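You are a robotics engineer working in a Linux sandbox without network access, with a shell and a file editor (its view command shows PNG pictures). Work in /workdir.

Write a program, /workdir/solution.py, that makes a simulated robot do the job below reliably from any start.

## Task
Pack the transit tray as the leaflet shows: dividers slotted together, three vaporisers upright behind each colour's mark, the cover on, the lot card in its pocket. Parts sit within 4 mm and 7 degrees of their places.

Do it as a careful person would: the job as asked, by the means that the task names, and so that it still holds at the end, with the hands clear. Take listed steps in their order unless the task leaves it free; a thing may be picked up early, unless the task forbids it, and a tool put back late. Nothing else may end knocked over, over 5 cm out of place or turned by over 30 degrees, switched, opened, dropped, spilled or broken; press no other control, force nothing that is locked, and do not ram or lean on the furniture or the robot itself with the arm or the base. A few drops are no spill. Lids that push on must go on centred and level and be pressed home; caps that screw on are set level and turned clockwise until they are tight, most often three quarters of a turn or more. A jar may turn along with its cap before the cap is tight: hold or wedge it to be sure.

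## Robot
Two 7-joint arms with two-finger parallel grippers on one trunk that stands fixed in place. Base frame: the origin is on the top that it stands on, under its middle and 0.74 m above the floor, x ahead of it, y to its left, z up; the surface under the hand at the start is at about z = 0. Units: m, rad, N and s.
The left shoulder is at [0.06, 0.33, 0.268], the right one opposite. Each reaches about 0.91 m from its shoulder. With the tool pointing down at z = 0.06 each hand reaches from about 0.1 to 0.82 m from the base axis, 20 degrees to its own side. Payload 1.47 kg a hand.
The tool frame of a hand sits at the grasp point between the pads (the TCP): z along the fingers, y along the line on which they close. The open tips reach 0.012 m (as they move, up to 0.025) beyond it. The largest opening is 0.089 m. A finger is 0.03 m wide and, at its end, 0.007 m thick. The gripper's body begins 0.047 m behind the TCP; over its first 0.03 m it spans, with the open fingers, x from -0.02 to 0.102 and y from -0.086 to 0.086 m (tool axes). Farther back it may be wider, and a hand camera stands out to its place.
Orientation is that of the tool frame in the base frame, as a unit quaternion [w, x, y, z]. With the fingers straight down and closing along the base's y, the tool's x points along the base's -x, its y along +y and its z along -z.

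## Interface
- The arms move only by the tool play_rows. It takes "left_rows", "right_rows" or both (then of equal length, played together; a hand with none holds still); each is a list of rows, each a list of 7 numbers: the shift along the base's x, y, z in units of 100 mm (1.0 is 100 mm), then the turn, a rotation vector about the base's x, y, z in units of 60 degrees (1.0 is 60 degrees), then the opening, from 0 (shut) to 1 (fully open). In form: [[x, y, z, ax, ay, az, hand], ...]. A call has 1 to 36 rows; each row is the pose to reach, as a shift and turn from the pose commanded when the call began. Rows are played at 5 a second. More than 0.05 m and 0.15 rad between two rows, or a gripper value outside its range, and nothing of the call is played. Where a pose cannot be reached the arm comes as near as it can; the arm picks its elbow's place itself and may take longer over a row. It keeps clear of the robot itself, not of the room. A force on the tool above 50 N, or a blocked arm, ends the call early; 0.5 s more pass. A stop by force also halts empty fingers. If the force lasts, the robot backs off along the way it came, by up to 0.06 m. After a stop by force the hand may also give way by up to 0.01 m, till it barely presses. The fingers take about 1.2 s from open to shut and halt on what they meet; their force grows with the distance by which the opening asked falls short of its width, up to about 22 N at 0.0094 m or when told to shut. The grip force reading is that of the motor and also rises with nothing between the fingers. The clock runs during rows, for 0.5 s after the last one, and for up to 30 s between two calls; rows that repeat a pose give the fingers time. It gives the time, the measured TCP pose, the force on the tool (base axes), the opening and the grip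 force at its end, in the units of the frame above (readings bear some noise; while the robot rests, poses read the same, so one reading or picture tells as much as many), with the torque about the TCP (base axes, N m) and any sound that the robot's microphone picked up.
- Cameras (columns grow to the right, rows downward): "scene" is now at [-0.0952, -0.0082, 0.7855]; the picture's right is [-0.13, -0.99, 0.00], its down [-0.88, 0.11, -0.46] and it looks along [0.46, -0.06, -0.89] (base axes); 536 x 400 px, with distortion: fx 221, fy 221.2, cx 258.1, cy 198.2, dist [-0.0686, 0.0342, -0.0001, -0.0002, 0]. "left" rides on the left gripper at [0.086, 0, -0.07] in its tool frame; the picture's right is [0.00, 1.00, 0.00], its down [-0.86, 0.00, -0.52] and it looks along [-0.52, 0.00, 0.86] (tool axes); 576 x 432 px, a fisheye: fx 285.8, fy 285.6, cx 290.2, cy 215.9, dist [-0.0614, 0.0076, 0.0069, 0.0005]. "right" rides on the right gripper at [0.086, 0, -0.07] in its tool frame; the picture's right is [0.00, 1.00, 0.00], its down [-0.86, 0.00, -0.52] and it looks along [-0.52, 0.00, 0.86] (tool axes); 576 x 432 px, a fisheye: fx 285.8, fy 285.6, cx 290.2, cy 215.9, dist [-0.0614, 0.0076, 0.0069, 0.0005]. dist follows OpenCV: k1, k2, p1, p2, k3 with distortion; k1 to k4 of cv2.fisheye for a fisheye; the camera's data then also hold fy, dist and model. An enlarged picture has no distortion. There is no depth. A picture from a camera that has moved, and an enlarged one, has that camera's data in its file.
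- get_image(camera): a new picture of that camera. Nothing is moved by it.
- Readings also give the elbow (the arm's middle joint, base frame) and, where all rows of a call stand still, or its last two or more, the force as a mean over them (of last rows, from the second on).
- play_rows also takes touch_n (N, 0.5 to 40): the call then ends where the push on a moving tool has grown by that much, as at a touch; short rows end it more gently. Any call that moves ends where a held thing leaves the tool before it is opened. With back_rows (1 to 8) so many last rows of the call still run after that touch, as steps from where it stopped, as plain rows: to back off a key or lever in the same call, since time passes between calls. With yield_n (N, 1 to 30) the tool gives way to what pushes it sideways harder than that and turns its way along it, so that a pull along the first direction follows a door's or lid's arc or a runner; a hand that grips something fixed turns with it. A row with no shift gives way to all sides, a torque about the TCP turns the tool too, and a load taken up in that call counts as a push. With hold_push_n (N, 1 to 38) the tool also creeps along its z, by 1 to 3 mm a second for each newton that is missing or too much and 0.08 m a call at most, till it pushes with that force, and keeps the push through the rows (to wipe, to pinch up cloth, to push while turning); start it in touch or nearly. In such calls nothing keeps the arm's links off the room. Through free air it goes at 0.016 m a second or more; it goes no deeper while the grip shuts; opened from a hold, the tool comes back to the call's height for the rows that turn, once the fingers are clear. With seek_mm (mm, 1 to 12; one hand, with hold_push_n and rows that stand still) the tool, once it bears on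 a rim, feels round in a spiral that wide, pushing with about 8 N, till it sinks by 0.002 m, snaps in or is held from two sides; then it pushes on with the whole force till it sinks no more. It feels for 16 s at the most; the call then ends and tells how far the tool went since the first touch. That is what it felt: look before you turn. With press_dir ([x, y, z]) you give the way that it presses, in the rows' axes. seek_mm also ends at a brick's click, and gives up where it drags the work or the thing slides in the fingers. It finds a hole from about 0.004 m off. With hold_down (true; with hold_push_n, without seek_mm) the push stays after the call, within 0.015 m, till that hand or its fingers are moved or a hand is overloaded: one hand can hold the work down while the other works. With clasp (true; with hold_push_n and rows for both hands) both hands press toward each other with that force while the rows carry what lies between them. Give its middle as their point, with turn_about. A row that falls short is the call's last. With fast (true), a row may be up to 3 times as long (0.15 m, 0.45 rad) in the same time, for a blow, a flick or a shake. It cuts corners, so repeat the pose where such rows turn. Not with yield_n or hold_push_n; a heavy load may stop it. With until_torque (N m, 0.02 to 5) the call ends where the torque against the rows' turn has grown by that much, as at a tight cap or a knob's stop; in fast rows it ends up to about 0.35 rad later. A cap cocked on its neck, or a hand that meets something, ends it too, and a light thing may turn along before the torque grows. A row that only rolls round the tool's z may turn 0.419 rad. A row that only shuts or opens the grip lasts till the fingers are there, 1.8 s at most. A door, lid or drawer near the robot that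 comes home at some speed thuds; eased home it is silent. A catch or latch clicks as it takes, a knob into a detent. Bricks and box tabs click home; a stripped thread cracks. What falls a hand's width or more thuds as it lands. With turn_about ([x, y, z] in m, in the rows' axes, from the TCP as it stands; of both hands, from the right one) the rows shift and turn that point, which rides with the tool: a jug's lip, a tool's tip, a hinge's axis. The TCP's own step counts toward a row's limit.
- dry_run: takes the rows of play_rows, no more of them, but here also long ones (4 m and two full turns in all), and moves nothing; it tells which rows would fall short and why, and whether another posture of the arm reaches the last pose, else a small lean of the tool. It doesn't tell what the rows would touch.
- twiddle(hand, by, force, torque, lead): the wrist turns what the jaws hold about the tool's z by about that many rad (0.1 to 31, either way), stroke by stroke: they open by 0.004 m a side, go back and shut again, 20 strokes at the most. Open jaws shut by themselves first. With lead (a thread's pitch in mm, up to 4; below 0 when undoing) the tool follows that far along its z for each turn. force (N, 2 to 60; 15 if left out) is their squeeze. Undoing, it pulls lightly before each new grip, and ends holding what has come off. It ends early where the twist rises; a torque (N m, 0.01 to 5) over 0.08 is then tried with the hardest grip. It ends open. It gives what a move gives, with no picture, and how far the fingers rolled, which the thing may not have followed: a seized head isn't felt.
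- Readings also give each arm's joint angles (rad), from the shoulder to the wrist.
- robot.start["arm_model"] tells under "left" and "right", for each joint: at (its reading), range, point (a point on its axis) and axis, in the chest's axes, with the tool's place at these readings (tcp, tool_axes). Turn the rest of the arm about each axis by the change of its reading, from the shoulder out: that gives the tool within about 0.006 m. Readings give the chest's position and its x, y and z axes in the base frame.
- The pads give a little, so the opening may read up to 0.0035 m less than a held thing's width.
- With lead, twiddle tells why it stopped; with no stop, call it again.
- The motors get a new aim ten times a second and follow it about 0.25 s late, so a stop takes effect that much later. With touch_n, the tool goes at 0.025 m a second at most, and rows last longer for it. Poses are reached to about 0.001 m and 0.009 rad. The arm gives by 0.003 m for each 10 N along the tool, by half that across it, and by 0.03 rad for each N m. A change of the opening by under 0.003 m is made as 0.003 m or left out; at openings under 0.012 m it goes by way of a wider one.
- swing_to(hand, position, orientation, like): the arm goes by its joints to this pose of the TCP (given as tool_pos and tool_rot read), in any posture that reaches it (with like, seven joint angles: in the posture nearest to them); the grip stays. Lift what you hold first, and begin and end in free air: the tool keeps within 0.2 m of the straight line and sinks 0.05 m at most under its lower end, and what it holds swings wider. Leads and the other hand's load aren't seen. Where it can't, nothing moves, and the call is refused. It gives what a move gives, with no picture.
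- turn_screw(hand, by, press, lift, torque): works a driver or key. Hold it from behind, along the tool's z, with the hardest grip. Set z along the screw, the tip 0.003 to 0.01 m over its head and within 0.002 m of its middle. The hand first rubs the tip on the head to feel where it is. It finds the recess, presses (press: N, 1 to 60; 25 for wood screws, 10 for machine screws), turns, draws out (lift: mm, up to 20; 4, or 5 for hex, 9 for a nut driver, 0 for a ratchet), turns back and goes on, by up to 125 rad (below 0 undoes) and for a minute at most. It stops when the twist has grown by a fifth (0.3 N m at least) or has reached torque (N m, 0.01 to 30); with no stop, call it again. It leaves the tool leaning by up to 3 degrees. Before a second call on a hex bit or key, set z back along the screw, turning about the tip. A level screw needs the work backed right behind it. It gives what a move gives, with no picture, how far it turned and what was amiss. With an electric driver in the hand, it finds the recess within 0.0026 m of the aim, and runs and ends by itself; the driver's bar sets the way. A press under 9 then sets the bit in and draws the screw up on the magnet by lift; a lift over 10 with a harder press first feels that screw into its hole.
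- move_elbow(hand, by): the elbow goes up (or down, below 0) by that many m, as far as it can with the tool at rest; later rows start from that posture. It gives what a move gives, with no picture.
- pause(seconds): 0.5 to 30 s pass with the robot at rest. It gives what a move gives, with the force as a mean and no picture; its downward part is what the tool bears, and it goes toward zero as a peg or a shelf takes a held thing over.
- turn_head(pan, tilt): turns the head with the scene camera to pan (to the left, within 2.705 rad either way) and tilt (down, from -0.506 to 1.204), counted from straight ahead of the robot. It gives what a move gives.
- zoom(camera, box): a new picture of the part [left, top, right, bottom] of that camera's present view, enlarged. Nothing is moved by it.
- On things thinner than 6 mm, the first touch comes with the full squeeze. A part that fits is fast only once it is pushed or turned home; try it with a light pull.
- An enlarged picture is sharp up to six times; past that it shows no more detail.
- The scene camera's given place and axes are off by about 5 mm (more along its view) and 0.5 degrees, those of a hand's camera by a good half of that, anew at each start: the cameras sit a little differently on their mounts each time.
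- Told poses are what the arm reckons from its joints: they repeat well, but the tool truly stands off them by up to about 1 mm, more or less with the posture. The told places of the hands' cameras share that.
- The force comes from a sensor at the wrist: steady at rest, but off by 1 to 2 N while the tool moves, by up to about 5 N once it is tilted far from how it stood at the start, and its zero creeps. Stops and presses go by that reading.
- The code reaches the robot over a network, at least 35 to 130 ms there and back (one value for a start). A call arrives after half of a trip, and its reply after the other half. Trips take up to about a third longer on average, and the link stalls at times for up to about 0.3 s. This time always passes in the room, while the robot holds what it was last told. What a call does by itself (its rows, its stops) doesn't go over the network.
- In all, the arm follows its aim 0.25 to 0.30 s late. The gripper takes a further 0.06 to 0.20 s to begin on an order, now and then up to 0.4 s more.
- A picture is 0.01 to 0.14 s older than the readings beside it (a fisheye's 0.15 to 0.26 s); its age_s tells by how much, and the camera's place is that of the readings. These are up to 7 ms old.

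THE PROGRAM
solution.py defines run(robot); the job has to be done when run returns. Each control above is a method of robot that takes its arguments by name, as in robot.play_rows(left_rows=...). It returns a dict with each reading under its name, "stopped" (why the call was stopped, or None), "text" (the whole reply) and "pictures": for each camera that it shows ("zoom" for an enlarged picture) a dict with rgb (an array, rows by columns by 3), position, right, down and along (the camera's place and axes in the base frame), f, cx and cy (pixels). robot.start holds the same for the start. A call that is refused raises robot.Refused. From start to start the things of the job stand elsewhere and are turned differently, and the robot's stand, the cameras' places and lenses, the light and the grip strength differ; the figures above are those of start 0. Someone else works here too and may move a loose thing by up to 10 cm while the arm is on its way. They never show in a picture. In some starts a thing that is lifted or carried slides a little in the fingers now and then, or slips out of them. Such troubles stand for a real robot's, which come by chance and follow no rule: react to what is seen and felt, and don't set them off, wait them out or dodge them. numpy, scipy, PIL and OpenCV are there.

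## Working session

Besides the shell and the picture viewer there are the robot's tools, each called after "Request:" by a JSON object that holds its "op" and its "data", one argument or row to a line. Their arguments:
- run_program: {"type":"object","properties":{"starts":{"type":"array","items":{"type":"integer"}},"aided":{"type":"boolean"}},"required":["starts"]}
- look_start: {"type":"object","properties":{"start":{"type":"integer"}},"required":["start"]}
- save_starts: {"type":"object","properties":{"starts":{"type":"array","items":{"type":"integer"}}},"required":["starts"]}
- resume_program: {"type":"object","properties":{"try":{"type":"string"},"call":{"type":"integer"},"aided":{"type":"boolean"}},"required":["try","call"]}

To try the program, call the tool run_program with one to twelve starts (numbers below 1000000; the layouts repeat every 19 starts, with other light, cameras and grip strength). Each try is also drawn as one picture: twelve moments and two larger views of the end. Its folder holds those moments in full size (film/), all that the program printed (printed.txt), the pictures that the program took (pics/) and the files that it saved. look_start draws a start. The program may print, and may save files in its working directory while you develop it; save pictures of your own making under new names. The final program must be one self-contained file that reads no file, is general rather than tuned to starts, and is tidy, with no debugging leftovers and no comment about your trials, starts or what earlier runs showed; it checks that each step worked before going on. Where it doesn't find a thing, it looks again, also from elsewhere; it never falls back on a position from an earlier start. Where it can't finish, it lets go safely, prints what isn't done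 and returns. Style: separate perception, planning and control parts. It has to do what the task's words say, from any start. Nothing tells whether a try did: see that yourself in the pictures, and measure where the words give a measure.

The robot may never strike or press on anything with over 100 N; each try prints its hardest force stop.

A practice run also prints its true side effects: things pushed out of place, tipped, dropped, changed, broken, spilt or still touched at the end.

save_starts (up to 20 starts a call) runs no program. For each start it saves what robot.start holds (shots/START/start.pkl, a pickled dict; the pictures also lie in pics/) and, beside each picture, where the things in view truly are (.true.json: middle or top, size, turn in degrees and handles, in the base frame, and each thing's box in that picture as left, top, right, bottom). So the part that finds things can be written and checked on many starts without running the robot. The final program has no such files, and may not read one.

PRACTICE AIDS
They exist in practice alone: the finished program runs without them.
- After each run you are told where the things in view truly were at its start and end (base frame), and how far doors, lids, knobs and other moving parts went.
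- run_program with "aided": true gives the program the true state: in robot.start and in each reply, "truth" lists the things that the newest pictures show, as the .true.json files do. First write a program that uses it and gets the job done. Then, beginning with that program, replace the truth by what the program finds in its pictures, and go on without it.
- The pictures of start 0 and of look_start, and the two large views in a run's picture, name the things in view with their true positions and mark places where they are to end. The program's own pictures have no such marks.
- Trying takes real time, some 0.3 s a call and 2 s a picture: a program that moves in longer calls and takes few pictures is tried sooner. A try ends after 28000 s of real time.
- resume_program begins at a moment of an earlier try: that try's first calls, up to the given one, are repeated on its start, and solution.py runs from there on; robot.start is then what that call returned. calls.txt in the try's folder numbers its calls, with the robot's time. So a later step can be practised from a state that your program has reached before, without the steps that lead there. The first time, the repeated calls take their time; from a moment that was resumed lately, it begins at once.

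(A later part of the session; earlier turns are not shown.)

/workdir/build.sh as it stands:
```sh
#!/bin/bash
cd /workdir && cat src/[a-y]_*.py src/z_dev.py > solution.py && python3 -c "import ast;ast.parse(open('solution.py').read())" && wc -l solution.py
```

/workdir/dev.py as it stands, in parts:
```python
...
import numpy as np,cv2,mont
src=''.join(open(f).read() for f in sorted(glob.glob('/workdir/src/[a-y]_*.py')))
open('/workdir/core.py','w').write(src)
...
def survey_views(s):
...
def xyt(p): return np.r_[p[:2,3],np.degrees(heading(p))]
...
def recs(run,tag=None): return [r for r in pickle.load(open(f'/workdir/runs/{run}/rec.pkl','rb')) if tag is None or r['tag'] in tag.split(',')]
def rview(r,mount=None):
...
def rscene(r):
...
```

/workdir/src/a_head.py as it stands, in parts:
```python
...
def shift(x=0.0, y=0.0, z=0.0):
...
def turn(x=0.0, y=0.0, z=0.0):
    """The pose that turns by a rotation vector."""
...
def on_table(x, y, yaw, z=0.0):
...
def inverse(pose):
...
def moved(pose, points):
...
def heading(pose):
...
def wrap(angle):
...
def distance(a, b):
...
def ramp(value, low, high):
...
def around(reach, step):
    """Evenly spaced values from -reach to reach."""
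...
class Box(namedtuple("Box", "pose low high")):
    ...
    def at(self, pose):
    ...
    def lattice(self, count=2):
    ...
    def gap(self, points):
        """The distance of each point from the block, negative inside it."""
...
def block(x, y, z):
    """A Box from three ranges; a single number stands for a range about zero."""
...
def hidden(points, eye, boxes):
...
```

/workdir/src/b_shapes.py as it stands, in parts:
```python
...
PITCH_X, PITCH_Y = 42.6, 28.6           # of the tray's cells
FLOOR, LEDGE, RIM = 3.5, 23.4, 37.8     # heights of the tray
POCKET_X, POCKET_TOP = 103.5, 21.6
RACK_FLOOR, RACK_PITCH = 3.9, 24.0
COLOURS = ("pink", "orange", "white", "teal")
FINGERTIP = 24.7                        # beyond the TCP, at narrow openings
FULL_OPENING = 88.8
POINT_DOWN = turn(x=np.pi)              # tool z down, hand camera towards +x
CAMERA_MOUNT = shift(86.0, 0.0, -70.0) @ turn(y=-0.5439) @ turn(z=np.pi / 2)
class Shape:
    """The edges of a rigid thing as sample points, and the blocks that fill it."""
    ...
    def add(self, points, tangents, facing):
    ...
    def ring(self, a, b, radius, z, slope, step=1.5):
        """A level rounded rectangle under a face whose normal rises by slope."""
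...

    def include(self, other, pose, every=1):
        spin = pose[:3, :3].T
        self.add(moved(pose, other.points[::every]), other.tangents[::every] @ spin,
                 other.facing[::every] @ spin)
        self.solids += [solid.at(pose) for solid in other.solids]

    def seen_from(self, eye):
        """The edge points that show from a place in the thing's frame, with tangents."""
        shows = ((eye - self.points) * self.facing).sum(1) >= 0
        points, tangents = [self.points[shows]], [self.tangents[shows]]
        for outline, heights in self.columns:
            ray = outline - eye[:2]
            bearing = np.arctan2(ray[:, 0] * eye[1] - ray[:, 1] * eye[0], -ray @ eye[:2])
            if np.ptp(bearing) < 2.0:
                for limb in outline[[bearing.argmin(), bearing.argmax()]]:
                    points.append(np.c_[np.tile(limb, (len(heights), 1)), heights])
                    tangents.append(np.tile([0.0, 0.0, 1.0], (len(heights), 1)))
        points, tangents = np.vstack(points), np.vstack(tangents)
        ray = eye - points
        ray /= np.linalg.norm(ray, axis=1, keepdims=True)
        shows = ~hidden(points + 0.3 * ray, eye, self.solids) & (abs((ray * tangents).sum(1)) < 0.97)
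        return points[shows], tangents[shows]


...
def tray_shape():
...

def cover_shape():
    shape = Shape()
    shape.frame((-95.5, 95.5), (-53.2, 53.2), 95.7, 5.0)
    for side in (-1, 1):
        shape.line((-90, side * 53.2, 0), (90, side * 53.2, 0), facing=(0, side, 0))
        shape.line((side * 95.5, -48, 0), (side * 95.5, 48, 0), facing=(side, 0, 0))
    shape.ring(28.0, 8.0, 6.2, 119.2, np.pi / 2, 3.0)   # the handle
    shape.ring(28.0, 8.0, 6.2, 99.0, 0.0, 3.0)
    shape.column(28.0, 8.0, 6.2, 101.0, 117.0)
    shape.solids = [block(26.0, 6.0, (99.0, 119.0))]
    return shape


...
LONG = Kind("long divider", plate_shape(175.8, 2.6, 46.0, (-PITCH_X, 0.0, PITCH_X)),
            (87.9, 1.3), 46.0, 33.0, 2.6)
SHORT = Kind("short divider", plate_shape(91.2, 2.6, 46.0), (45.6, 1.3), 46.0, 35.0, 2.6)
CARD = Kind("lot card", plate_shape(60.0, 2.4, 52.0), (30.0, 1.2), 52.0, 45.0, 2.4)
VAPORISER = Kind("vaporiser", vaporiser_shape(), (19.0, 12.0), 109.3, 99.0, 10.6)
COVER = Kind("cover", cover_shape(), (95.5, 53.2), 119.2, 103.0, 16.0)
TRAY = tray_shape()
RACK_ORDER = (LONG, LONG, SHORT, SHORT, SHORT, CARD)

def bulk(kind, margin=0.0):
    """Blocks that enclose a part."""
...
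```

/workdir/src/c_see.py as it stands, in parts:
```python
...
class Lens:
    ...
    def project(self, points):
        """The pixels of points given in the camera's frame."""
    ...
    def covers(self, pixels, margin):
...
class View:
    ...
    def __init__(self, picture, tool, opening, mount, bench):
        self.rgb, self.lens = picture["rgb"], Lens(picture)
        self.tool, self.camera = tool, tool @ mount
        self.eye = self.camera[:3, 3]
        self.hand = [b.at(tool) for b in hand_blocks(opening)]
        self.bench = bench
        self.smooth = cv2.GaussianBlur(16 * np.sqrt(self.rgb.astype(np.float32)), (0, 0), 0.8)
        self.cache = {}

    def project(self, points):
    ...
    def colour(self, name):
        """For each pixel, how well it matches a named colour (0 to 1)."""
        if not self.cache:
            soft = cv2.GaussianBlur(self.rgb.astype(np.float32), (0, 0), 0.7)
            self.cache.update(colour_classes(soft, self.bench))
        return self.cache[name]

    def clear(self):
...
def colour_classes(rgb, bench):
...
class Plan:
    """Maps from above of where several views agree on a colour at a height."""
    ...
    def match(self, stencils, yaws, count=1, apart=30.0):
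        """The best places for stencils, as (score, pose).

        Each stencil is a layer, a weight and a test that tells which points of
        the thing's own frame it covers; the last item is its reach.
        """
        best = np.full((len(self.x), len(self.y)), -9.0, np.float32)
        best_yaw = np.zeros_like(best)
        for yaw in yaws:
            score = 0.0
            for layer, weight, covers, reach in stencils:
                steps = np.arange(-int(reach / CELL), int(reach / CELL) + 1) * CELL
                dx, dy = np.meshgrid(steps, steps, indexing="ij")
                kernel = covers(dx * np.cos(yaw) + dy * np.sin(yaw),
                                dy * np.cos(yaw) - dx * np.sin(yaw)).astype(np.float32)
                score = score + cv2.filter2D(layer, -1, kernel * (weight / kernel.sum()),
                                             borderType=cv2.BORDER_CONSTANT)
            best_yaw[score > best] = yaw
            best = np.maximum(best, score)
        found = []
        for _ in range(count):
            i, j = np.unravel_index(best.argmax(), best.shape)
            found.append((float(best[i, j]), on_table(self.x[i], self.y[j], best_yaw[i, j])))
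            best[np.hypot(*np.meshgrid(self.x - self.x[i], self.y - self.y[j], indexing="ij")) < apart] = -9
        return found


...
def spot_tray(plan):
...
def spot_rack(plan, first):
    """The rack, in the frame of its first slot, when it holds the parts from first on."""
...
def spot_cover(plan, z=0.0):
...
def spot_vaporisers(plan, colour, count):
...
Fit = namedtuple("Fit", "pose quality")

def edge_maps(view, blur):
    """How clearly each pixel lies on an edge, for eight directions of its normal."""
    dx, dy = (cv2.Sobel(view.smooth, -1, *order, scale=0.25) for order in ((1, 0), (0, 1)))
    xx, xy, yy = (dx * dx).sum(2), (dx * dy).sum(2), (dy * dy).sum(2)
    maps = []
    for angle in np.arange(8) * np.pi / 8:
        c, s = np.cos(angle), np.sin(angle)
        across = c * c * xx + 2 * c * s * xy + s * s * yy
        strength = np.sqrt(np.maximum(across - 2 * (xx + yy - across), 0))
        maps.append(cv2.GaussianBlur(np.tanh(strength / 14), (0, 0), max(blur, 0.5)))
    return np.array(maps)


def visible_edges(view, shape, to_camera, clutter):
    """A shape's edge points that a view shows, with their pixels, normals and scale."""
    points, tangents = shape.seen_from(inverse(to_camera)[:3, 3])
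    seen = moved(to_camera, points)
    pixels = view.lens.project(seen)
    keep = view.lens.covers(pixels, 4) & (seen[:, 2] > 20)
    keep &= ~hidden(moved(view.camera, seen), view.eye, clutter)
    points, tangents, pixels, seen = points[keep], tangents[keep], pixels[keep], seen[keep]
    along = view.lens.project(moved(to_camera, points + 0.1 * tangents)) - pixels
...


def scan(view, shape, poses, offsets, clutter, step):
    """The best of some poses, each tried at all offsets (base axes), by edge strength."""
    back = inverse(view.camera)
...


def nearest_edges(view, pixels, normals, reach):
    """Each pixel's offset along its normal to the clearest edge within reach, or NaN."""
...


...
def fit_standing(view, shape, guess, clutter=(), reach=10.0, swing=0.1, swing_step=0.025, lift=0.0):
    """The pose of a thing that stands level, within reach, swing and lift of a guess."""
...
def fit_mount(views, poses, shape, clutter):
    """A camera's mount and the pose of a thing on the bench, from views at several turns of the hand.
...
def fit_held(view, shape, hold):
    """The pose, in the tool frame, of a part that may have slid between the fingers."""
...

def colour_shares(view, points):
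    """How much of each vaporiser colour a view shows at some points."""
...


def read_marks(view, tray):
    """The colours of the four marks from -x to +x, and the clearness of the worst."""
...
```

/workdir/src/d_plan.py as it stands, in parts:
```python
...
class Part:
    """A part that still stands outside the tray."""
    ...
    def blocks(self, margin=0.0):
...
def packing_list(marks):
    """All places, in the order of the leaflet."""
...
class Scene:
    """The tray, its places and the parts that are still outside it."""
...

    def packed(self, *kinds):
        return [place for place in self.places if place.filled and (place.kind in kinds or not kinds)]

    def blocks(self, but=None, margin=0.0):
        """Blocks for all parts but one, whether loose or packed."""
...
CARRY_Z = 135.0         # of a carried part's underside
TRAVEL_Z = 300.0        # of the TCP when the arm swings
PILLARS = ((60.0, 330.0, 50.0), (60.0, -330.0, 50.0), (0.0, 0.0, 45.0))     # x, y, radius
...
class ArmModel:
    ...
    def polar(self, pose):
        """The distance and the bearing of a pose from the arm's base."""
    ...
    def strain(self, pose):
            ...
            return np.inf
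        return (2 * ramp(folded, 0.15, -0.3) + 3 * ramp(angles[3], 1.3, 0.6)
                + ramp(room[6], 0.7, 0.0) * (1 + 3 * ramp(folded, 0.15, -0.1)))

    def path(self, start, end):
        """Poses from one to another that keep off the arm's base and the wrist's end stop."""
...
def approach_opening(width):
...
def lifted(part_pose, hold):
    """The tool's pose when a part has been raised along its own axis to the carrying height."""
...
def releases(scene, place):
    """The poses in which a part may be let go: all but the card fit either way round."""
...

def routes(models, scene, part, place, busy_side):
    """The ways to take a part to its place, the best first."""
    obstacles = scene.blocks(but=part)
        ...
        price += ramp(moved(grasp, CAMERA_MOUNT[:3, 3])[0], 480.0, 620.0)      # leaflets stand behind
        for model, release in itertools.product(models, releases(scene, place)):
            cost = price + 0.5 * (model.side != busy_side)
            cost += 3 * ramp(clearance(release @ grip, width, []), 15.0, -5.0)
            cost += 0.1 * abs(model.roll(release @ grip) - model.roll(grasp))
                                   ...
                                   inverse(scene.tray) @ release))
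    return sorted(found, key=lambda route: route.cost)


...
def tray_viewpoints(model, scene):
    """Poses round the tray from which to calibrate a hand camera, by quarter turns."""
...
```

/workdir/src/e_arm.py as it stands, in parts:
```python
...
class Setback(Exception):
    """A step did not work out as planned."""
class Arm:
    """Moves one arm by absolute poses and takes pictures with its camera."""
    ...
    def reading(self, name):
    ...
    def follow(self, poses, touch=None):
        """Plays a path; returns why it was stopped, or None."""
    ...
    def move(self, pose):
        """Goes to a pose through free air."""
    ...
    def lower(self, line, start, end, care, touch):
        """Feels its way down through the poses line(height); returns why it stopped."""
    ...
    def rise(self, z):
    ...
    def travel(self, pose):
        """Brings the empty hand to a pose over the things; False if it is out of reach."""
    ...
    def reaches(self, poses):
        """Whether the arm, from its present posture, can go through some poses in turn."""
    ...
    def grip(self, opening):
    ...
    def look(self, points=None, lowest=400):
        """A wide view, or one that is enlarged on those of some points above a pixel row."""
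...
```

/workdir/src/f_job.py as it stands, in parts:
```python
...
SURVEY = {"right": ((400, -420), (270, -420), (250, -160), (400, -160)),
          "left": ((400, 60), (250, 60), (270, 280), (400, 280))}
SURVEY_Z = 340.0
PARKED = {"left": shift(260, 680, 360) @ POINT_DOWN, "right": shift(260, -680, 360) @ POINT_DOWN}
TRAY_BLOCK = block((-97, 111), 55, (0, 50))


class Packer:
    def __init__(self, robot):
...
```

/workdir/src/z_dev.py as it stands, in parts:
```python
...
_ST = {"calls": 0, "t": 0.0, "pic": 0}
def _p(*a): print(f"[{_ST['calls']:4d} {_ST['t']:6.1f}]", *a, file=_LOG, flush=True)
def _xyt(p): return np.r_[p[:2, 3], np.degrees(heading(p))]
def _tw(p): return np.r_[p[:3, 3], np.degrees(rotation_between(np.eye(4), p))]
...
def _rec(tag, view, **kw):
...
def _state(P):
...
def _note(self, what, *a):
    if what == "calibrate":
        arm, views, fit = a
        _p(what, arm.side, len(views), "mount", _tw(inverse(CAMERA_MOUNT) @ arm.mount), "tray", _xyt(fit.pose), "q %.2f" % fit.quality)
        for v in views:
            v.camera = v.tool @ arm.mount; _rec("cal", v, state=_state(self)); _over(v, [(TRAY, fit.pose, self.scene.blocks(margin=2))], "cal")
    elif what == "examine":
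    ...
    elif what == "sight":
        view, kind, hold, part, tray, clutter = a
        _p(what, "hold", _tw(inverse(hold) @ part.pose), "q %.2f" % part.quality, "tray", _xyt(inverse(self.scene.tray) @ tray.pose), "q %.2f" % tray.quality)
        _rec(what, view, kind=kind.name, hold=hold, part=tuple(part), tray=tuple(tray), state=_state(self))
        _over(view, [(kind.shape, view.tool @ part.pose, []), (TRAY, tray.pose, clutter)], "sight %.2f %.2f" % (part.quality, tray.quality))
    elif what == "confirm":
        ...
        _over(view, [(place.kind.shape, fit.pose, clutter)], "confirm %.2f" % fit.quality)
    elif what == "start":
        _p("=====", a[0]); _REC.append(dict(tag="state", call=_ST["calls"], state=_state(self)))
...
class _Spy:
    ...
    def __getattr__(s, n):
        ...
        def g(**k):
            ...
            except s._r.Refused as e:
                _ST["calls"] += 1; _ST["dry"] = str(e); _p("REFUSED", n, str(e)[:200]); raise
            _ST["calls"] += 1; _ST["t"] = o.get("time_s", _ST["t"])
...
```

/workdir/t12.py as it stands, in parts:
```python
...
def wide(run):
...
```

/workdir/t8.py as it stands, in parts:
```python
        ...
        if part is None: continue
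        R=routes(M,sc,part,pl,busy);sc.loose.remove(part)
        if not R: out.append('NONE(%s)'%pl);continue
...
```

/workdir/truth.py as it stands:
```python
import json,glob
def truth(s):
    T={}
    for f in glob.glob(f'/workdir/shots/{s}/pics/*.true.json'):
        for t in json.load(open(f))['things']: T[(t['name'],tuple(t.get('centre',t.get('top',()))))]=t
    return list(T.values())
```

View /workdir/v/a.png

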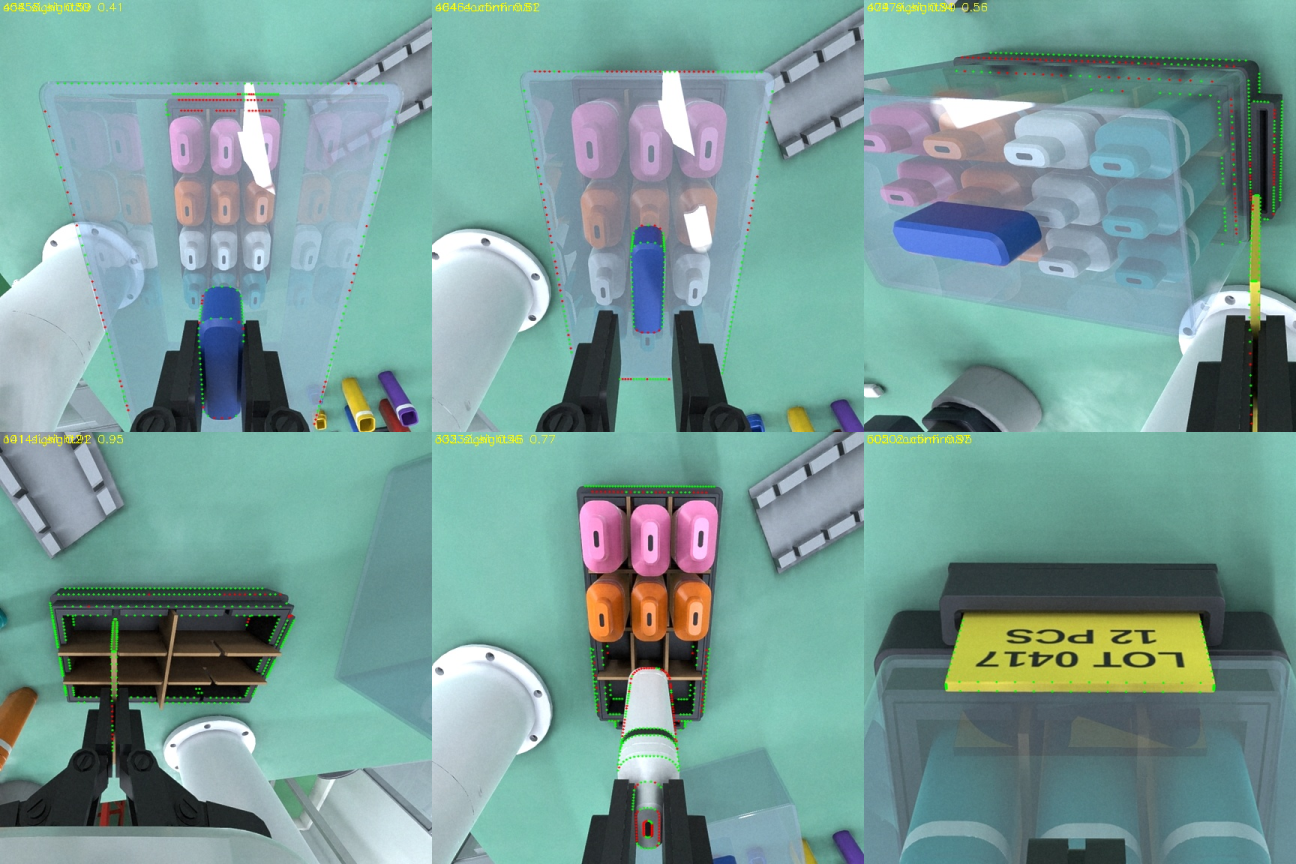

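```bash
cd /workdir && cat > /tmp/e.py <<'EOF'
def sub(p,a,b):
    s=open(p).read(); assert s.count(a)==1,(p,a,s.count(a)); open(p,'w').write(s.replace(a,b))
def between(p,a,b,new):
    s=open(p).read(); i=s.index(a); j=s.index(b,i) if b else len(s); open(p,'w').write(s[:i]+new+s[j:])
p='src/b_shapes.py'
between(p,"    def include(","    def seen_from(","")
sub(p,'''def cover_shape():''','''def load_shape():
    """The mouthpieces of a full tray, which show through the cover when the tray does not."""
    shape, one = Shape(), Shape()
    one.ring(4.05, 1.45, 1.44, FLOOR + 109.3, np.pi / 2, 1.0)
    for column, row in itertools.product((-1.5, -0.5, 0.5, 1.5), (-1, 0, 1)):
        shape.add(one.points + (column * PITCH_X, row * PITCH_Y, 0), one.tangents, one.facing)
    return shape


def cover_shape():''')
sub(p,"TRAY = tray_shape()\n","TRAY, LOAD = tray_shape(), load_shape()\nTRAY_BLOCK = block((-97, 111), 55, (0, 50))\n")
p='src/c_see.py'
between(p,"def edge_maps(","def visible_edges(",'''def edge_maps(view, blur):
    """How clearly each pixel lies on an edge, for eight directions of its normal."""
    blur = round(max(blur, 0.6), 1)
    if blur not in view.edges:
        dx, dy = (cv2.Sobel(view.smooth, -1, *order, scale=0.25) for order in ((1, 0), (0, 1)))
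        xx, xy, yy = (dx * dx).sum(2), (dx * dy).sum(2), (dy * dy).sum(2)
        maps = []
        for angle in np.arange(8) * np.pi / 8:
            c, s = np.cos(angle), np.sin(angle)
            across = c * c * xx + 2 * c * s * xy + s * s * yy
            strength = np.sqrt(np.maximum(across - 2 * (xx + yy - across), 0))
            maps.append(cv2.GaussianBlur(np.tanh(strength / 14), (0, 0), blur))
        view.edges = {blur: np.array(maps)}
    return view.edges[blur]


''')
sub(p,"        self.cache = {}\n","        self.colours, self.edges = {}, {}\n")
sub(p,'''        if not self.cache:
            soft = cv2.GaussianBlur(self.rgb.astype(np.float32), (0, 0), 0.7)
            self.cache.update(colour_classes(soft, self.bench))
        return self.cache[name]
''','''        if not self.colours:
            soft = cv2.GaussianBlur(self.rgb.astype(np.float32), (0, 0), 0.7)
            self.colours = colour_classes(soft, self.bench)
        return self.colours[name]

    def shows(self, point):
        point = np.reshape(point, (1, 3))
        return self.lens.covers(self.project(point), 12)[0] and not hidden(point, self.eye, self.hand)[0]
''')
between(p,"def scan(","def nearest_edges(",'''def edge_scores(view, shape, poses, offsets, clutter, step):
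    """How well a shape's edges match a view for each pose and each offset (base axes)."""
    back = inverse(view.camera)
    scores, maps = np.zeros((len(poses), len(offsets))), None
    for k, pose in enumerate(poses):
        points, _, normals, scale = visible_edges(view, shape, back @ pose, view.hand + clutter)
        if len(points) < 10:
            continue
        if maps is None:
            maps = edge_maps(view, 0.45 * step * np.median(scale))
        some = slice(None, None, 1 + len(points) // 260)
        bins = np.rint(np.arctan2(normals[some, 1], normals[some, 0]) * 8 / np.pi).astype(int) % 8
        pixels = view.lens.project(moved(back @ pose, points[some]) + (offsets @ back[:3, :3].T)[:, None])
        u, v = np.moveaxis(np.rint(np.clip(pixels, 0, view.lens.size - 1)).astype(int), -1, 0)
        scores[k] = (maps[bins, v, u] * view.lens.covers(pixels, 1)).mean(1)
    return scores


def scan(view, shape, poses, offsets, clutter, step):
    """The best of some poses, each tried at all offsets."""
    scores = edge_scores(view, shape, poses, np.array(offsets, float), clutter, step)
    best, offset = np.unravel_index(scores.argmax(), scores.shape)
    return shift(*offsets[offset]) @ poses[best]


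def vouch(views, kind, poses):
    """The best of some rough poses of a part, and how well the three nearest views bear it out."""
    middle = moved(poses[0], (0, 0, 0.9 * kind.height))
    near = sorted((view for view in views if view.shows(middle)),
                  key=lambda view: np.linalg.norm(view.eye - middle))[:3]
    if len(near) < 2:
        return Fit(poses[0], 0.0)
    offsets = np.array(list(itertools.product(around(8.8, 1.25), around(8.8, 1.25), [0.0])))
    scores = np.array([edge_scores(view, kind.shape, poses, offsets, [], 0.0) for view in near])
    best = scores.max(2).sum(0).argmax()
    return Fit(shift(*offsets[scores[:, best].argmax(1)].mean(0)) @ poses[best], scores[:, best].max(1).mean())


''')
sub(p,'''def colour_shares(''','''def find_vaporisers(views, plan, colour, tray):
    """The upright vaporisers of a colour that stand outside the tray, the surest first."""
    fits = []
    for score, pose in spot_vaporisers(plan, colour, 24 if colour == "white" else 8):
        if score > 0.1 and distance(pose, tray) < 560 and TRAY_BLOCK.at(tray).gap(pose[None, :3, 3])[0] > 5:
            fits.append(vouch(views, VAPORISER, [on_table(*pose[:2, 3], yaw) for yaw in around(1.5, 0.21)]))
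    return sorted((fit for fit in fits if fit.quality > 0.55), key=lambda fit: -fit.quality)


def colour_shares(''')
EOF
python3 /tmp/e.py && sed -i '/^TRAY_BLOCK = /d' src/f_job.py && cat > t13.py <<'EOF'
from dev import *
from truth import truth
exec(open('t12.py').read().split("def wide")[1].split("if __name__")[0].join(["def wide",""]))
for s,V in [(s,survey_views(s)) for s in [0,1,3,4,5,6,9,13,14,15,16,17]]+[(0,wide('009_start0')[:8]),(4,wide('009_start4')[:8])]:
    P=Plan(V);T=truth(s);t0=time.time();o='';tray=spot_tray(P)[1]
    for col in COLOURS:
        tt=np.array([np.r_[np.array(t['centre'][:2])*1e3,t['yaw']] for t in T if col in t['name']])
        o+=col[0]+' '
        for f in find_vaporisers(V,P,col,tray):
            o+='%.2f'%f.quality
            if len(tt):
                d=xyt(f.pose)-tt;d=d[np.hypot(d[:,0],d[:,1]).argmin()];o+='(%.0f,%.0f)'%(np.hypot(*d[:2]),(d[2]+90)%180-90)
            o+=' '
    print(s,o,'%.0fs'%(time.time()-t0))
EOF
python3 t13.py
```

```text
0 p 0.79(2,3) 0.78(3,-5) 0.76(4,-6) o 0.83(2,0) 0.79(3,-1) 0.78(3,-2) w 0.81(3,0) 0.80(2,4) 0.75(3,6) t 0.75 0.74 0.72  9s
1 p 0.80(3,0) 0.80(3,-6) 0.71(2,-3) o 0.81(4,3) 0.79(5,1) 0.76(4,-1) w 0.77(2,-7) 0.76(4,0) 0.76(3,-2) t 0.74 0.73 0.71  9s
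3 p 0.84(1,-0) 0.83(3,4) 0.77(2,-3) o 0.85(2,0) 0.84(0,2) 0.81(3,2) w 0.80(2,-1) 0.77(3,3) 0.76(2,3) t 0.82 0.78 0.77  9s
4 p 0.76(5,-6) 0.73(3,6) 0.71(1,0) o 0.78(1,3) 0.78(1,0) 0.77(4,1) w 0.76(4,-0) 0.73(1,1) 0.69(1,-1) t 0.72 0.70 0.68  9s
5 p 0.78(3,2) 0.78(1,3) 0.69(2,-4) o 0.84(3,-2) 0.78(2,1) 0.75(1,-2) w 0.81(3,4) 0.78(2,-4) 0.78(2,0) t 0.74 0.71 0.69  9s
6 p 0.83(3,-4) 0.82(3,-3) 0.71(1,-4) 0.57(596,8) o 0.83(3,2) 0.83(2,2) 0.77(2,4) w 0.78(1,-2) 0.75(3,-4) 0.74(3,3) t 0.78 0.77 0.75  9s
9 p 0.78(1,0) 0.75(2,6) 0.73(4,-2) o 0.82(4,4) 0.81(0,6) 0.76(4,0) w 0.81(1,2) 0.77(2,-5) 0.74(2,1) t 0.76 0.75 0.72  10s
13 p 0.82(0,-4) 0.78(0,4) 0.69(2,0) o 0.80(1,8) 0.78(3,-1) 0.75(1,-2) w 0.80(1,-1) 0.75(1,-4) 0.74(1,-5) t 0.75 0.73 0.73  8s
14 p 0.78(1,3) 0.77(2,-6) 0.73(3,-2) 0.55(602,-6) o 0.80(1,-5) 0.78(3,-1) 0.77(3,-4) w 0.78(2,2) 0.77(1,-0) 0.75(5,3) t 0.75 0.74 0.70  9s
15 p 0.78(5,-0) 0.78(5,-1) 0.71(5,7) 0.57(608,-0) o 0.81(5,-6) 0.78(5,5) 0.76(5,4) w 0.80(6,-3) 0.76(5,4) 0.74(5,-1) t 0.73 0.72 0.72  9s
16 p 0.84(3,2) 0.73(5,8) 0.72(4,-4) o 0.81(3,1) 0.80(4,6) 0.73(3,1) w 0.79(2,-0) 0.75(2,2) 0.72(4,3) t 0.77 0.75 0.73  10s
17 p 0.79(2,-2) 0.77(1,5) 0.74(4,4) o 0.81(0,-1) 0.80(1,-7) 0.77(2,1) w 0.79(1,3) 0.75(1,-3) 0.69(1,4) t 0.77 0.77 0.76  9s
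0 p 0.79(4,-5) 0.79(1,3) 0.75(5,-6) o 0.83(2,0) 0.80(2,-1) 0.80(3,-2) w 0.81(2,0) 0.80(2,4) 0.73(4,6) t 0.76 0.74 0.73  11s
4 p 0.76(4,-6) 0.73(2,6) 0.70(1,0) o 0.78(3,1) 0.78(1,3) 0.77(2,12) w 0.75(3,-0) 0.72(1,1) 0.68(1,-1) t 0.72 0.68 0.68  10s
```

```bash
cd /workdir && cat > ed.py <<'EOF'
def sub(p,a,b):
    s=open(p).read(); assert s.count(a)==1,(p,a,s.count(a)); open(p,'w').write(s.replace(a,b))
def between(p,a,b,new):
    s=open(p).read(); i=s.index(a); j=s.index(b,i) if b else len(s); open(p,'w').write(s[:i]+new+s[j:])
A,B,C,D,E,F,Z=['/workdir/src/'+n for in_ in [0] for n in 'a_head.py b_shapes.py c_see.py d_plan.py e_arm.py f_job.py z_dev.py'.split()]
EOF
cat > /tmp/e.py <<'EOF'
import sys; sys.path.insert(0,'/workdir')
from ed import *
sub(C,"fit.quality > 0.55","fit.quality > 0.6")
sub(D,'''        return (2 * ramp(folded, 0.15, -0.3)''','''        span = pose[:2, 3] - self.base
        post = np.linalg.norm(self.base + span * np.clip(-self.base @ span / (span @ span), 0, 1))
        return (4 * ramp(post, 140.0, 95.0) + 2 * ramp(folded, 0.15, -0.3)''')
sub(D,"def routes(models, scene, part, place, busy_side):\n    \"\"\"The ways to take a part to its place, the best first.\"\"\"","def routes(fees, scene, part, place):\n    \"\"\"The ways to take a part to its place; fees tells what using each arm's model costs.\"\"\"")
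sub(D,'''        for model, release in itertools.product(models, releases(scene, place)):
            cost = price + 0.5 * (model.side != busy_side)
''','''        for (model, fee), release in itertools.product(fees.items(), releases(scene, place)):
            cost = price + fee
''')
sub(D,"    return sorted(found, key=lambda route: route.cost)\n","    return found\n")
sub(D,'''    def packed(self, *kinds):''','''    def candidates(self, place):
        """The loose parts that may go to a place next; the rack is emptied from its front."""
        parts = [part for part in self.loose if part.kind is place.kind and part.colour == place.colour]
        return parts if place.kind is VAPORISER else parts[:1]

    def packed(self, *kinds):''')
between(F,"class Packer:",None,'''ATTEMPTS = 4                    # for each part
TOUCH = {LONG.name: 10.0, SHORT.name: 10.0, VAPORISER.name: 6.0, COVER.name: 10.0, CARD.name: 3.0}
DITHER = ((0, 0), (0, 0), (0.6, 0.4), (-0.6, -0.4), (1.1, -0.4), (-1.1, 0.4), (0, 0.9), (0, -0.9))

Load = namedtuple("Load", "arm route")


class Packer:
    def __init__(self, robot):
        self.arms = {side: Arm(robot, side) for side in ("left", "right")}
        self.scene = Scene()
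        self.busy = None
        self.load = None

    def note(self, *words):
        pass

    # ---- Taking turns and looking round

    def use(self, side):
        """The arm of that side, with the other one out of its way."""
        for other in self.arms.values():
            if other.side != side and distance(other.aim, PARKED[other.side]) > 20:
                other.rise(SURVEY_Z)
                if not other.travel(PARKED[other.side]):
                    raise Setback(f"the {other.side} arm can't get out of the way")
        self.busy = side
        return self.arms[side]

    def survey(self):
        """Looks over the bench with both hand cameras and lists what stands where."""
        views = []
        for side, spots in SURVEY.items():
            arm = self.use(side)
            arm.rise(SURVEY_Z)
            arm.grip(FULL_OPENING)
            views += [arm.look() for x, y in spots if arm.travel(shift(x, y, SURVEY_Z) @ POINT_DOWN)]
        plan, scene = Plan(views), self.scene
        tray = spot_tray(plan)[1]
        if scene.tray is None or distance(tray, scene.tray) > 12.0:
            scene.tray = tray
        scene.loose = []
        first = len(scene.packed(LONG, SHORT))
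        rack = spot_rack(plan, first)[1]
        for k, kind in list(enumerate(RACK_ORDER))[first:]:
            scene.loose.append(Part(kind, rack @ shift(0, k * RACK_PITCH, RACK_FLOOR)))
        if not scene.packed(COVER):
            scene.loose.append(Part(COVER, spot_cover(plan)[1]))
        for colour in COLOURS:
            missing = 3 - sum(place.colour == colour for place in scene.packed())
            fits = find_vaporisers(views, plan, colour, scene.tray)
            scene.loose += [Part(VAPORISER, fit.pose, colour) for fit in fits[:missing]]
        self.note("survey", views)

    def calibrate(self, arm):
        """Finds how a hand camera sits, from views of the tray; returns those views."""
        scene, views, poses = self.scene, [], []
        clutter = scene.blocks(margin=2.0)
        arm.grip(FULL_OPENING)
        for choices in tray_viewpoints(arm.model, scene):
            if any(arm.travel(pose) for pose in choices[:3]):
                views.append(arm.look(TRAY_BLOCK.at(scene.tray).lattice()))
                poses.append(fit_standing(views[-1], TRAY, scene.tray, clutter, 16.0, lift=12.0).pose)
        if len(views) < 3:
            raise Setback("the tray can't be seen from enough sides")
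        mount, fit = fit_mount(views, poses, TRAY, clutter)
        self.note("calibrate", arm, mount, views, fit)
        if fit.quality < 0.45:
            raise Setback("the tray was not seen clearly")
        scene.tray, arm.mount, arm.calibrated = fit.pose, mount, True
        return views

    def read_tray(self):
        """Calibrates the better placed arm on the tray and reads the colour marks."""
        side = min(self.arms, key=lambda s: abs(self.arms[s].model.polar(self.scene.tray)[0] - 400))
        views = self.calibrate(self.use(side))
        facing = min(views, key=lambda view: moved(inverse(self.scene.tray), view.eye)[1])
        facing.camera = facing.tool @ self.arms[side].mount
        marks, clearness = read_marks(facing, self.scene.tray)
        self.note("marks", marks, clearness)
        if clearness < 0.3:
            raise Setback("the colour marks can't be read")
        self.scene.places = packing_list(marks)

    # ---- Picking up

    def approach(self, parts, place):
        """Brings a hand over one of some parts, in a posture from which it can take it to its place."""
        scene = self.scene
        fees = {arm.model: 0.5 * (side != self.busy) + 1.0 * (not arm.calibrated)
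                for side, arm in self.arms.items()}
        options = [route for part in parts for route in routes(fees, scene, part, place)]
        for route in sorted(options, key=lambda route: route.cost)[:12]:
            arm = self.use(route.side)
            if not arm.calibrated:
                self.calibrate(arm)
            release = scene.tray @ route.release
            if arm.travel(route.lookout) and arm.reaches(
                    [route.grasp, lifted(route.part.pose, route.hold), lifted(release, route.hold),
                     release @ inverse(route.hold)]):
                self.note("route", route)
                return arm, route
            self.note("refused", route)
        raise Setback("no arm can take it to its place" if parts else "it can't be found")

    def examine(self, arm, part):
        """Measures the pose of the part under the hand."""
        kind = part.kind
        view = arm.look(np.vstack([b.lattice() for b in part.blocks(12.0)]))
        swing = (0.4, 0.1) if kind is VAPORISER else (0.1, 0.025)
        fit = fit_standing(view, kind.shape, part.pose, self.scene.blocks(but=part), 11.0, *swing)
        self.note("examine", view, part, fit)
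        if fit.quality < 0.55:
            raise Setback("it is not where it was")
        return fit.pose

    def pick(self, place):
        """Grips a part for a place and lifts it."""
        parts = self.scene.candidates(place)
        for _ in range(3):
            arm, route = self.approach(parts, place)
            if abs(arm.opening - approach_opening(route.width)) > 1.0:
                arm.grip(approach_opening(route.width))
            part, expected = route.part, route.part.pose
            part.pose, parts = self.examine(arm, part), [part]
            if abs(wrap(heading(part.pose) - heading(expected))) < 0.25:
                break
        grasp, kind = part.pose @ inverse(route.hold), part.kind
        depth = kind.height - kind.grip_z
        arm.move(shift(z=max(depth + 12.0, 125.0 - kind.grip_z)) @ grasp)
        if arm.lower(lambda z: shift(z=z) @ grasp, arm.aim[2, 3] - grasp[2, 3], 0.0, (depth,), 4.0):
            raise Setback("the fingers met something above it")
        arm.grip(0.0)
        self.note("gripped", arm.width, arm.reading("grasp_force"), arm.reading("force"))
        if not -1.0 < arm.width - route.width < 2.0:
            arm.grip(approach_opening(route.width))
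            raise Setback("the fingers missed it")
        self.scene.loose.remove(part)
        self.load = Load(arm, route)
        arm.move(lifted(part.pose, route.hold))

    # ---- Putting in

    def sight(self, arm, kind, hold):
        """Measures, in one picture, the held part and the tray under it; returns the hold."""
        scene = self.scene
        held = [b.at(arm.pose @ hold) for b in bulk(kind)]
        view = arm.look(np.vstack([b.lattice() for b in held + [TRAY_BLOCK.at(scene.tray)]]), 300)
        part = fit_held(view, kind.shape, hold)
        if kind is COVER:
            shape, clutter = LOAD, [bulk(COVER, 1.0)[1].at(view.tool @ part.pose)]
        else:
            shape = TRAY
            clutter = scene.blocks(margin=1.5) + [b.at(view.tool @ part.pose) for b in bulk(kind, 0.7)]
        tray = fit_standing(view, shape, scene.tray, clutter, 4.0, 0.03, 0.015)
        if tray.quality < 0.5:
            tray = fit_standing(view, shape, scene.tray, clutter, 14.0)
        self.note("sight", view, kind, hold, part, tray, clutter, shape)
        if part.quality < 0.3:
            raise Setback("it does not sit in the fingers as it should")
        if tray.quality < 0.4:
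            raise Setback("the tray is not where it was")
        scene.tray = tray.pose
        return part.pose

    def insert(self, place):
        """Lowers the held part into its place, and tries anew where it catches."""
        (arm, route), scene, kind = self.load, self.scene, place.kind
        arm.move(lifted(scene.tray @ route.release, route.hold))
        hold = self.sight(arm, kind, route.hold)
        height, poised = CARRY_Z - route.release[2, 3], place.guides[0] + 8.0
        overshoot = 0.0 if kind in (SHORT, CARD) else 2.5
        for attempt, (dx, dy) in enumerate(DITHER):
            def line(z):
                return scene.tray @ route.release @ shift(dx, dy, z) @ inverse(hold)

            arm.move(line(height))
            if attempt or kind in (LONG, SHORT):
                if height > poised and arm.lower(line, height, poised, (), TOUCH[kind.name]):
                    raise Setback("something is in its way")
                height, hold = poised, self.sight(arm, kind, hold)
                arm.move(line(height))
            stopped = arm.lower(line, height, -overshoot, place.guides + (0.0,), TOUCH[kind.name])
            left = (inverse(line(0.0) @ hold) @ arm.pose @ hold)[2, 3]
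            self.note("lowered", bool(stopped), left, arm.reading("force"), arm.width, "dither", dx, dy)
            if left < 2.5:
                return
            height = max(poised, left + 8.0)
            arm.move(line(height))
        raise Setback("it does not go in")

    def let_go(self):
        (arm, route), self.load = self.load, None
        arm.grip(route.width + 6.0)
        away = arm.aim @ route.hold
        arm.move(away @ shift(z=max(50.0, 140.0 + FINGERTIP - arm.aim[2, 3])) @ inverse(route.hold))

    def put_back(self):
        """Sets the held part down where it was taken from."""
        arm, route = self.load

        def line(z):
            return route.part.pose @ shift(z=z) @ inverse(route.hold)

        height = CARRY_Z - route.part.pose[2, 3]
        arm.rise(line(height)[2, 3])
        arm.move(line(height))
        arm.lower(line, height, -2.0, (14.0, 0.0), 4.0)
        self.let_go()

    def press(self, arm, pose, force):
        """Presses down with shut fingers, whose tips should come to rest at a pose."""
        tool = pose @ shift(z=FINGERTIP) @ POINT_DOWN
        arm.grip(0.0)
        arm.move(shift(z=arm.aim[2, 3] - tool[2, 3]) @ tool)
        start = arm.aim[2, 3] - tool[2, 3]
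        stopped = arm.lower(lambda z: shift(z=z) @ tool, start, -4.0, (12.0, 6.0, 0.0), force)
        left = arm.pose[2, 3] - tool[2, 3]
        self.note("pressed", bool(stopped), left, arm.reading("force"))
        arm.rise(tool[2, 3] + start)
        return left

    def right_card(self, arm):
        """Tips the leaning card upright with the side of the shut fingers and presses it home."""
        def fingers(edge, z):
            return self.scene.tray @ shift(edge + 16.0, 0, z + FINGERTIP) @ POINT_DOWN

        top = FLOOR + CARD.height
        arm.grip(0.0)
        if not arm.travel(fingers(POCKET_X + 22.0, 135.0)):
            raise Setback("the card is out of reach")
        self.note("card", arm.look(block((90, 125), 40, (0, 70)).at(self.scene.tray).lattice()), [])
        arm.lower(lambda z: fingers(POCKET_X + 22.0, z), 135.0, top + 3.0, (), 4.0)
        stopped = arm.follow([fingers(edge, top + 3.0) for edge in np.linspace(POCKET_X + 21, POCKET_X + 2.5, 14)], 4.0)
        self.note("tipped", bool(stopped), arm.reading("force"))
        arm.rise(top + 25.0 + FINGERTIP)
        self.press(arm, self.scene.tray @ shift(POCKET_X + 12.0, 0, top), 5.0)
        arm.rise(140.0 + FINGERTIP)

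    def confirm(self, arm, place):
        scene = self.scene
        seat = scene.tray @ place.seat
        view = arm.look(np.vstack([b.at(seat).lattice() for b in bulk(place.kind, 10.0)]))
        clutter = scene.blocks(but=place, margin=1.0) + [b.at(scene.tray) for b in TRAY.solids]
        fit = fit_standing(view, place.kind.shape, seat, clutter, 3.0, 0.03, 0.03)
        self.note("confirm", view, place, fit, clutter)

    def transfer(self, place):
        """Takes a part to its place and checks that it sits there."""
        self.pick(place)
        arm, route = self.load
        self.insert(place)
        self.let_go()
        if place.kind is SHORT:
            top = self.scene.tray @ route.release @ inverse(place.release) @ place.seat @ shift(z=SHORT.height)
            if abs(wrap(heading(top) - heading(arm.aim))) > np.pi / 2:
                top = top @ turn(z=np.pi)
            self.press(arm, top, 10.0)
        if place.kind is CARD:
            self.right_card(arm)
        self.confirm(arm, place)
        place.filled = True

    # ---- The job, step by step

    def free_hands(self):
        """Puts back what is held and lifts the hands over the things."""
        if self.load and self.load.arm.width > self.load.route.width - 1.0:
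            self.put_back()
        self.load = None
        for arm in self.arms.values():
            arm.rise(SURVEY_Z)

    def persist(self, what, step, surveyed=True):
        """Carries out a step; after a setback it looks the bench over and tries again."""
        for _ in range(ATTEMPTS):
            try:
                if not surveyed:
                    self.free_hands()
                    self.survey()
                step()
                return True
            except Setback as setback:
                print(f"{what}: {setback}")
                self.note("SETBACK", str(setback))
                surveyed = False
        return False

    def work(self):
        if self.persist("tray", self.read_tray, surveyed=False):
            self.fill()
        self.free_hands()

    def fill(self):
        for place in self.scene.places:
            if not place.filled:
                self.note("start", place)
                if not self.persist(place, lambda: self.transfer(place)):
                    print("not done:", place)
                    return


def run(robot):
    Packer(robot).work()
''')
sub(F,"TRAVEL_Z","TRAVEL_Z") if False else None
s=open(F).read().replace("POINT_DOWN}\n\n\nATTEMPTS","POINT_DOWN}\nATTEMPTS");open(F,'w').write(s)
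sub(Z,'''        arm, views, fit = a
        _p(what, arm.side, len(views), "mount", _tw(inverse(CAMERA_MOUNT) @ arm.mount)''','''        arm, mount, views, fit = a
        _p(what, arm.side, len(views), "mount", _tw(inverse(CAMERA_MOUNT) @ mount)''')
sub(Z,"v.camera = v.tool @ arm.mount; _rec","v.camera = v.tool @ mount; _rec")
sub(Z,"view, kind, hold, part, tray, clutter = a","view, kind, hold, part, tray, clutter, shape = a")
sub(Z,"(TRAY, tray.pose, clutter)], \"sight","(shape, tray.pose, clutter)], \"sight")
sub(Z,'''    elif what == "start":''','''    elif what == "survey":
        _p(what, len(a[0]), "tray", _xyt(self.scene.tray), " ".join("%s(%.0f,%.0f)" % ((p.colour or p.kind.name)[0], *p.pose[:2, 3]) for p in self.scene.loose))
        for v in a[0]: _rec(what, v, state=_state(self))
    elif what == "start":''')
sub(Z,'_ST["calls"] += 1; _ST["dry"] = str(e)','_ST["dry"] = str(e)')
EOF
python3 /tmp/e.py && ./build.sh && cat > t15.py <<'EOF'
from dev import *
for r in recs('009_start15','sight'):
    if r['kind']!='cover': continue
    v=rview(r);sc=rscene(r);cl=[bulk(COVER,1.)[1].at(v.tool@r['part'][0])]
    for d in (np.eye(4),on_table(3,-2,0.02),on_table(10,8,0.05)):
        f=fit_standing(v,LOAD,sc.tray@d,cl,4.,.03,.015);print(xyt(inverse(sc.tray)@f.pose),f.quality)
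EOF
python3 t15.py; sed -i 's/routes(M,sc,part,pl,busy)/sorted(routes({m:0.5*(m.side!=busy) for m in M},sc,part,pl),key=lambda r:r.cost)/' t8.py; python3 t8.py | cut -c1-200
```

```text
1609 solution.py
[ 0.1  -0.16 -0.61] 0.5082457
[ 0.11 -0.16 -0.61] 0.5082548
[10.71  6.8   2.55] 0.2273599
0 r0.0 r0.0 r0.1 r0.1 r0.1 l1.2 l0.0 l0.3 l0.1 l0.3 l0.1 l0.0 l0.1 l0.1 r0.8 | cal [[9, 9, 9, 6], [9, 9, 9, 9]] 3s
1 r0.0 r0.1 r0.1 r0.1 r0.1 l0.8 l0.0 l0.1 l0.5 l0.0 l0.0 l0.0 l0.0 l0.0 l0.2 | cal [[9, 9, 9, 6], [9, 8, 9, 9]] 3s
2 r0.0 r0.0 r0.1 r0.2 r0.2 r0.1 r0.0 l0.8 l0.0 l0.5 l0.3 l1.2 l0.1 l0.3 l0.2 | cal [[9, 9, 9, 9], [9, 9, 9, 9]] 3s
3 r0.1 r0.1 r0.0 r0.2 r0.0 r0.7 r0.2 l0.6 l0.1 l0.1 l0.0 l0.0 l0.0 l0.0 l0.5 | cal [[9, 9, 9, 9], [9, 9, 9, 8]] 4s
4 r0.0 r0.0 r0.1 r0.1 r0.1 l2.1p14 l0.1 l0.1 l0.6 l0.5 l0.1 r0.5 r0.0 r0.1 l0.7 | cal [[9, 9, 9, 6], [9, 6, 9, 9]] 3s
5 r0.0 r0.0 r0.1 r0.1 r0.2 l0.9 l0.1 l0.1 l0.0 l0.0 l0.1 l0.1 l0.1 l0.1 l0.3 | cal [[9, 9, 9, 9], [9, 9, 9, 9]] 3s
6 r0.3 r0.7 r0.6 r0.3 r0.8 r0.0 r0.0 r0.3 r0.3 r0.1 r0.3 r0.2 r0.0 r0.5 r0.5 | cal [[9, 9, 9, 6], [6, 9, 9, 9]] 4s
7 r0.0 r0.0 r0.1 r0.1 r0.1 r0.5 r0.0 l0.8 l0.3 l0.1 l0.1 l0.0 l0.2 l0.0 l0.4 | cal [[9, 9, 9, 6], [9, 9, 9, 9]] 3s
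8 r0.0 r0.0 r0.2 r0.1 r0.2 r0.1 r0.0 l0.6 l0.1 l0.1 l0.1 l0.1 l0.1 l0.1 l0.6 | cal [[9, 9, 9, 9], [9, 9, 9, 9]] 3s
9 r0.0 r0.0 r0.1 r0.1 r0.1 l0.6 l0.3 l0.1 r3.4p14 l0.6 l0.1 l0.0 l0.0 l0.1 l0.2 | cal [[9, 9, 9, 6], [9, 6, 9, 9]] 3s
10 r0.0 r0.0 r0.1 r0.1 r0.2 l0.6 l0.1 l0.1 l0.0 l0.0 l0.1 l0.0 l0.0 l0.1 r0.8 | cal [[9, 9, 9, 9], [9, 9, 9, 9]] 3s
11 r0.0 r0.0 r0.1 r0.1 r0.1 r0.9 r0.7 l0.6 l0.1 l0.5 l0.2 l0.0 l0.0 l0.0 r1.3 | cal [[9, 9, 9, 6], [9, 7, 9, 9]] 4s
12 r0.0 r0.0 r0.1 r0.1 r0.1 r0.6 r0.4 l0.6 l0.0 l0.0 l0.1 l0.4 l0.0 l0.0 l0.3 | cal [[9, 9, 9, 9], [9, 6, 9, 9]] 4s
13 r0.6 r1.0 r0.8 r0.5 r1.0 r0.1 r0.6 l0.6 r0.8 r0.1 r0.5 r0.4 r0.0 r0.6 r0.8 | cal [[8, 9, 9, 9], [6, 9, 9, 9]] 4s
14 r0.8 r1.2 r1.0 r1.0 r0.8 r0.5 r0.1 r1.1 r0.6 r0.2 r0.7 r0.4 r0.1 r0.7 r0.3 | cal [[7, 9, 9, 6], [6, 9, 9, 9]] 5s
15 r0.7 r1.1 r0.9 r0.5 r1.2 l0.6 l0.0 l0.1 l0.6 r0.6 r0.5 r0.5 r0.1 r0.7 r1.1 | cal [[8, 9, 9, 6], [6, 9, 9, 9]] 4s
16 r0.0 r0.0 r0.1 r0.1 r0.1 l1.1 l0.1 l0.1 l0.0 l0.8 l0.1 l0.0 l0.1 l0.1 l0.2 | cal [[9, 9, 9, 6], [9, 6, 9, 9]] 4s
17 r0.2 r0.6 r0.5 r0.2 r0.6 l1.2 l0.5 l0.1 r2.1p14 r0.1 r0.3 r0.0 r0.1 r0.4 r0.4 | cal [[9, 6, 9, 4], [9, 9, 9, 9]] 4s
18 r0.0 r0.0 r0.2 r0.1 r0.2 l0.9 l0.1 l0.1 l0.0 l0.0 l0.1 l0.1 l0.0 l0.1 r0.8 | cal [[9, 9, 9, 6], [9, 9, 9, 9]] 3s
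```

```bash
cd /workdir && cat > /tmp/e.py <<'EOF'
import sys; sys.path.insert(0,'/workdir')
from ed import *
sub(F,'''        if tray.quality < 0.4:
            raise Setback("the tray is not where it was")
        scene.tray = tray.pose
''','''        if tray.quality < (0.3 if kind is COVER else 0.4):
            raise Setback("the tray is not where it was")
        if kind is not COVER or distance(tray.pose, scene.tray) > 2.5:
            scene.tray = tray.pose
''')
sub(F,"        if tray.quality < 0.5:\n","        if tray.quality < 0.5 and kind is not COVER:\n")
EOF
python3 /tmp/e.py && ./build.sh
```

```text
1610 solution.py
```

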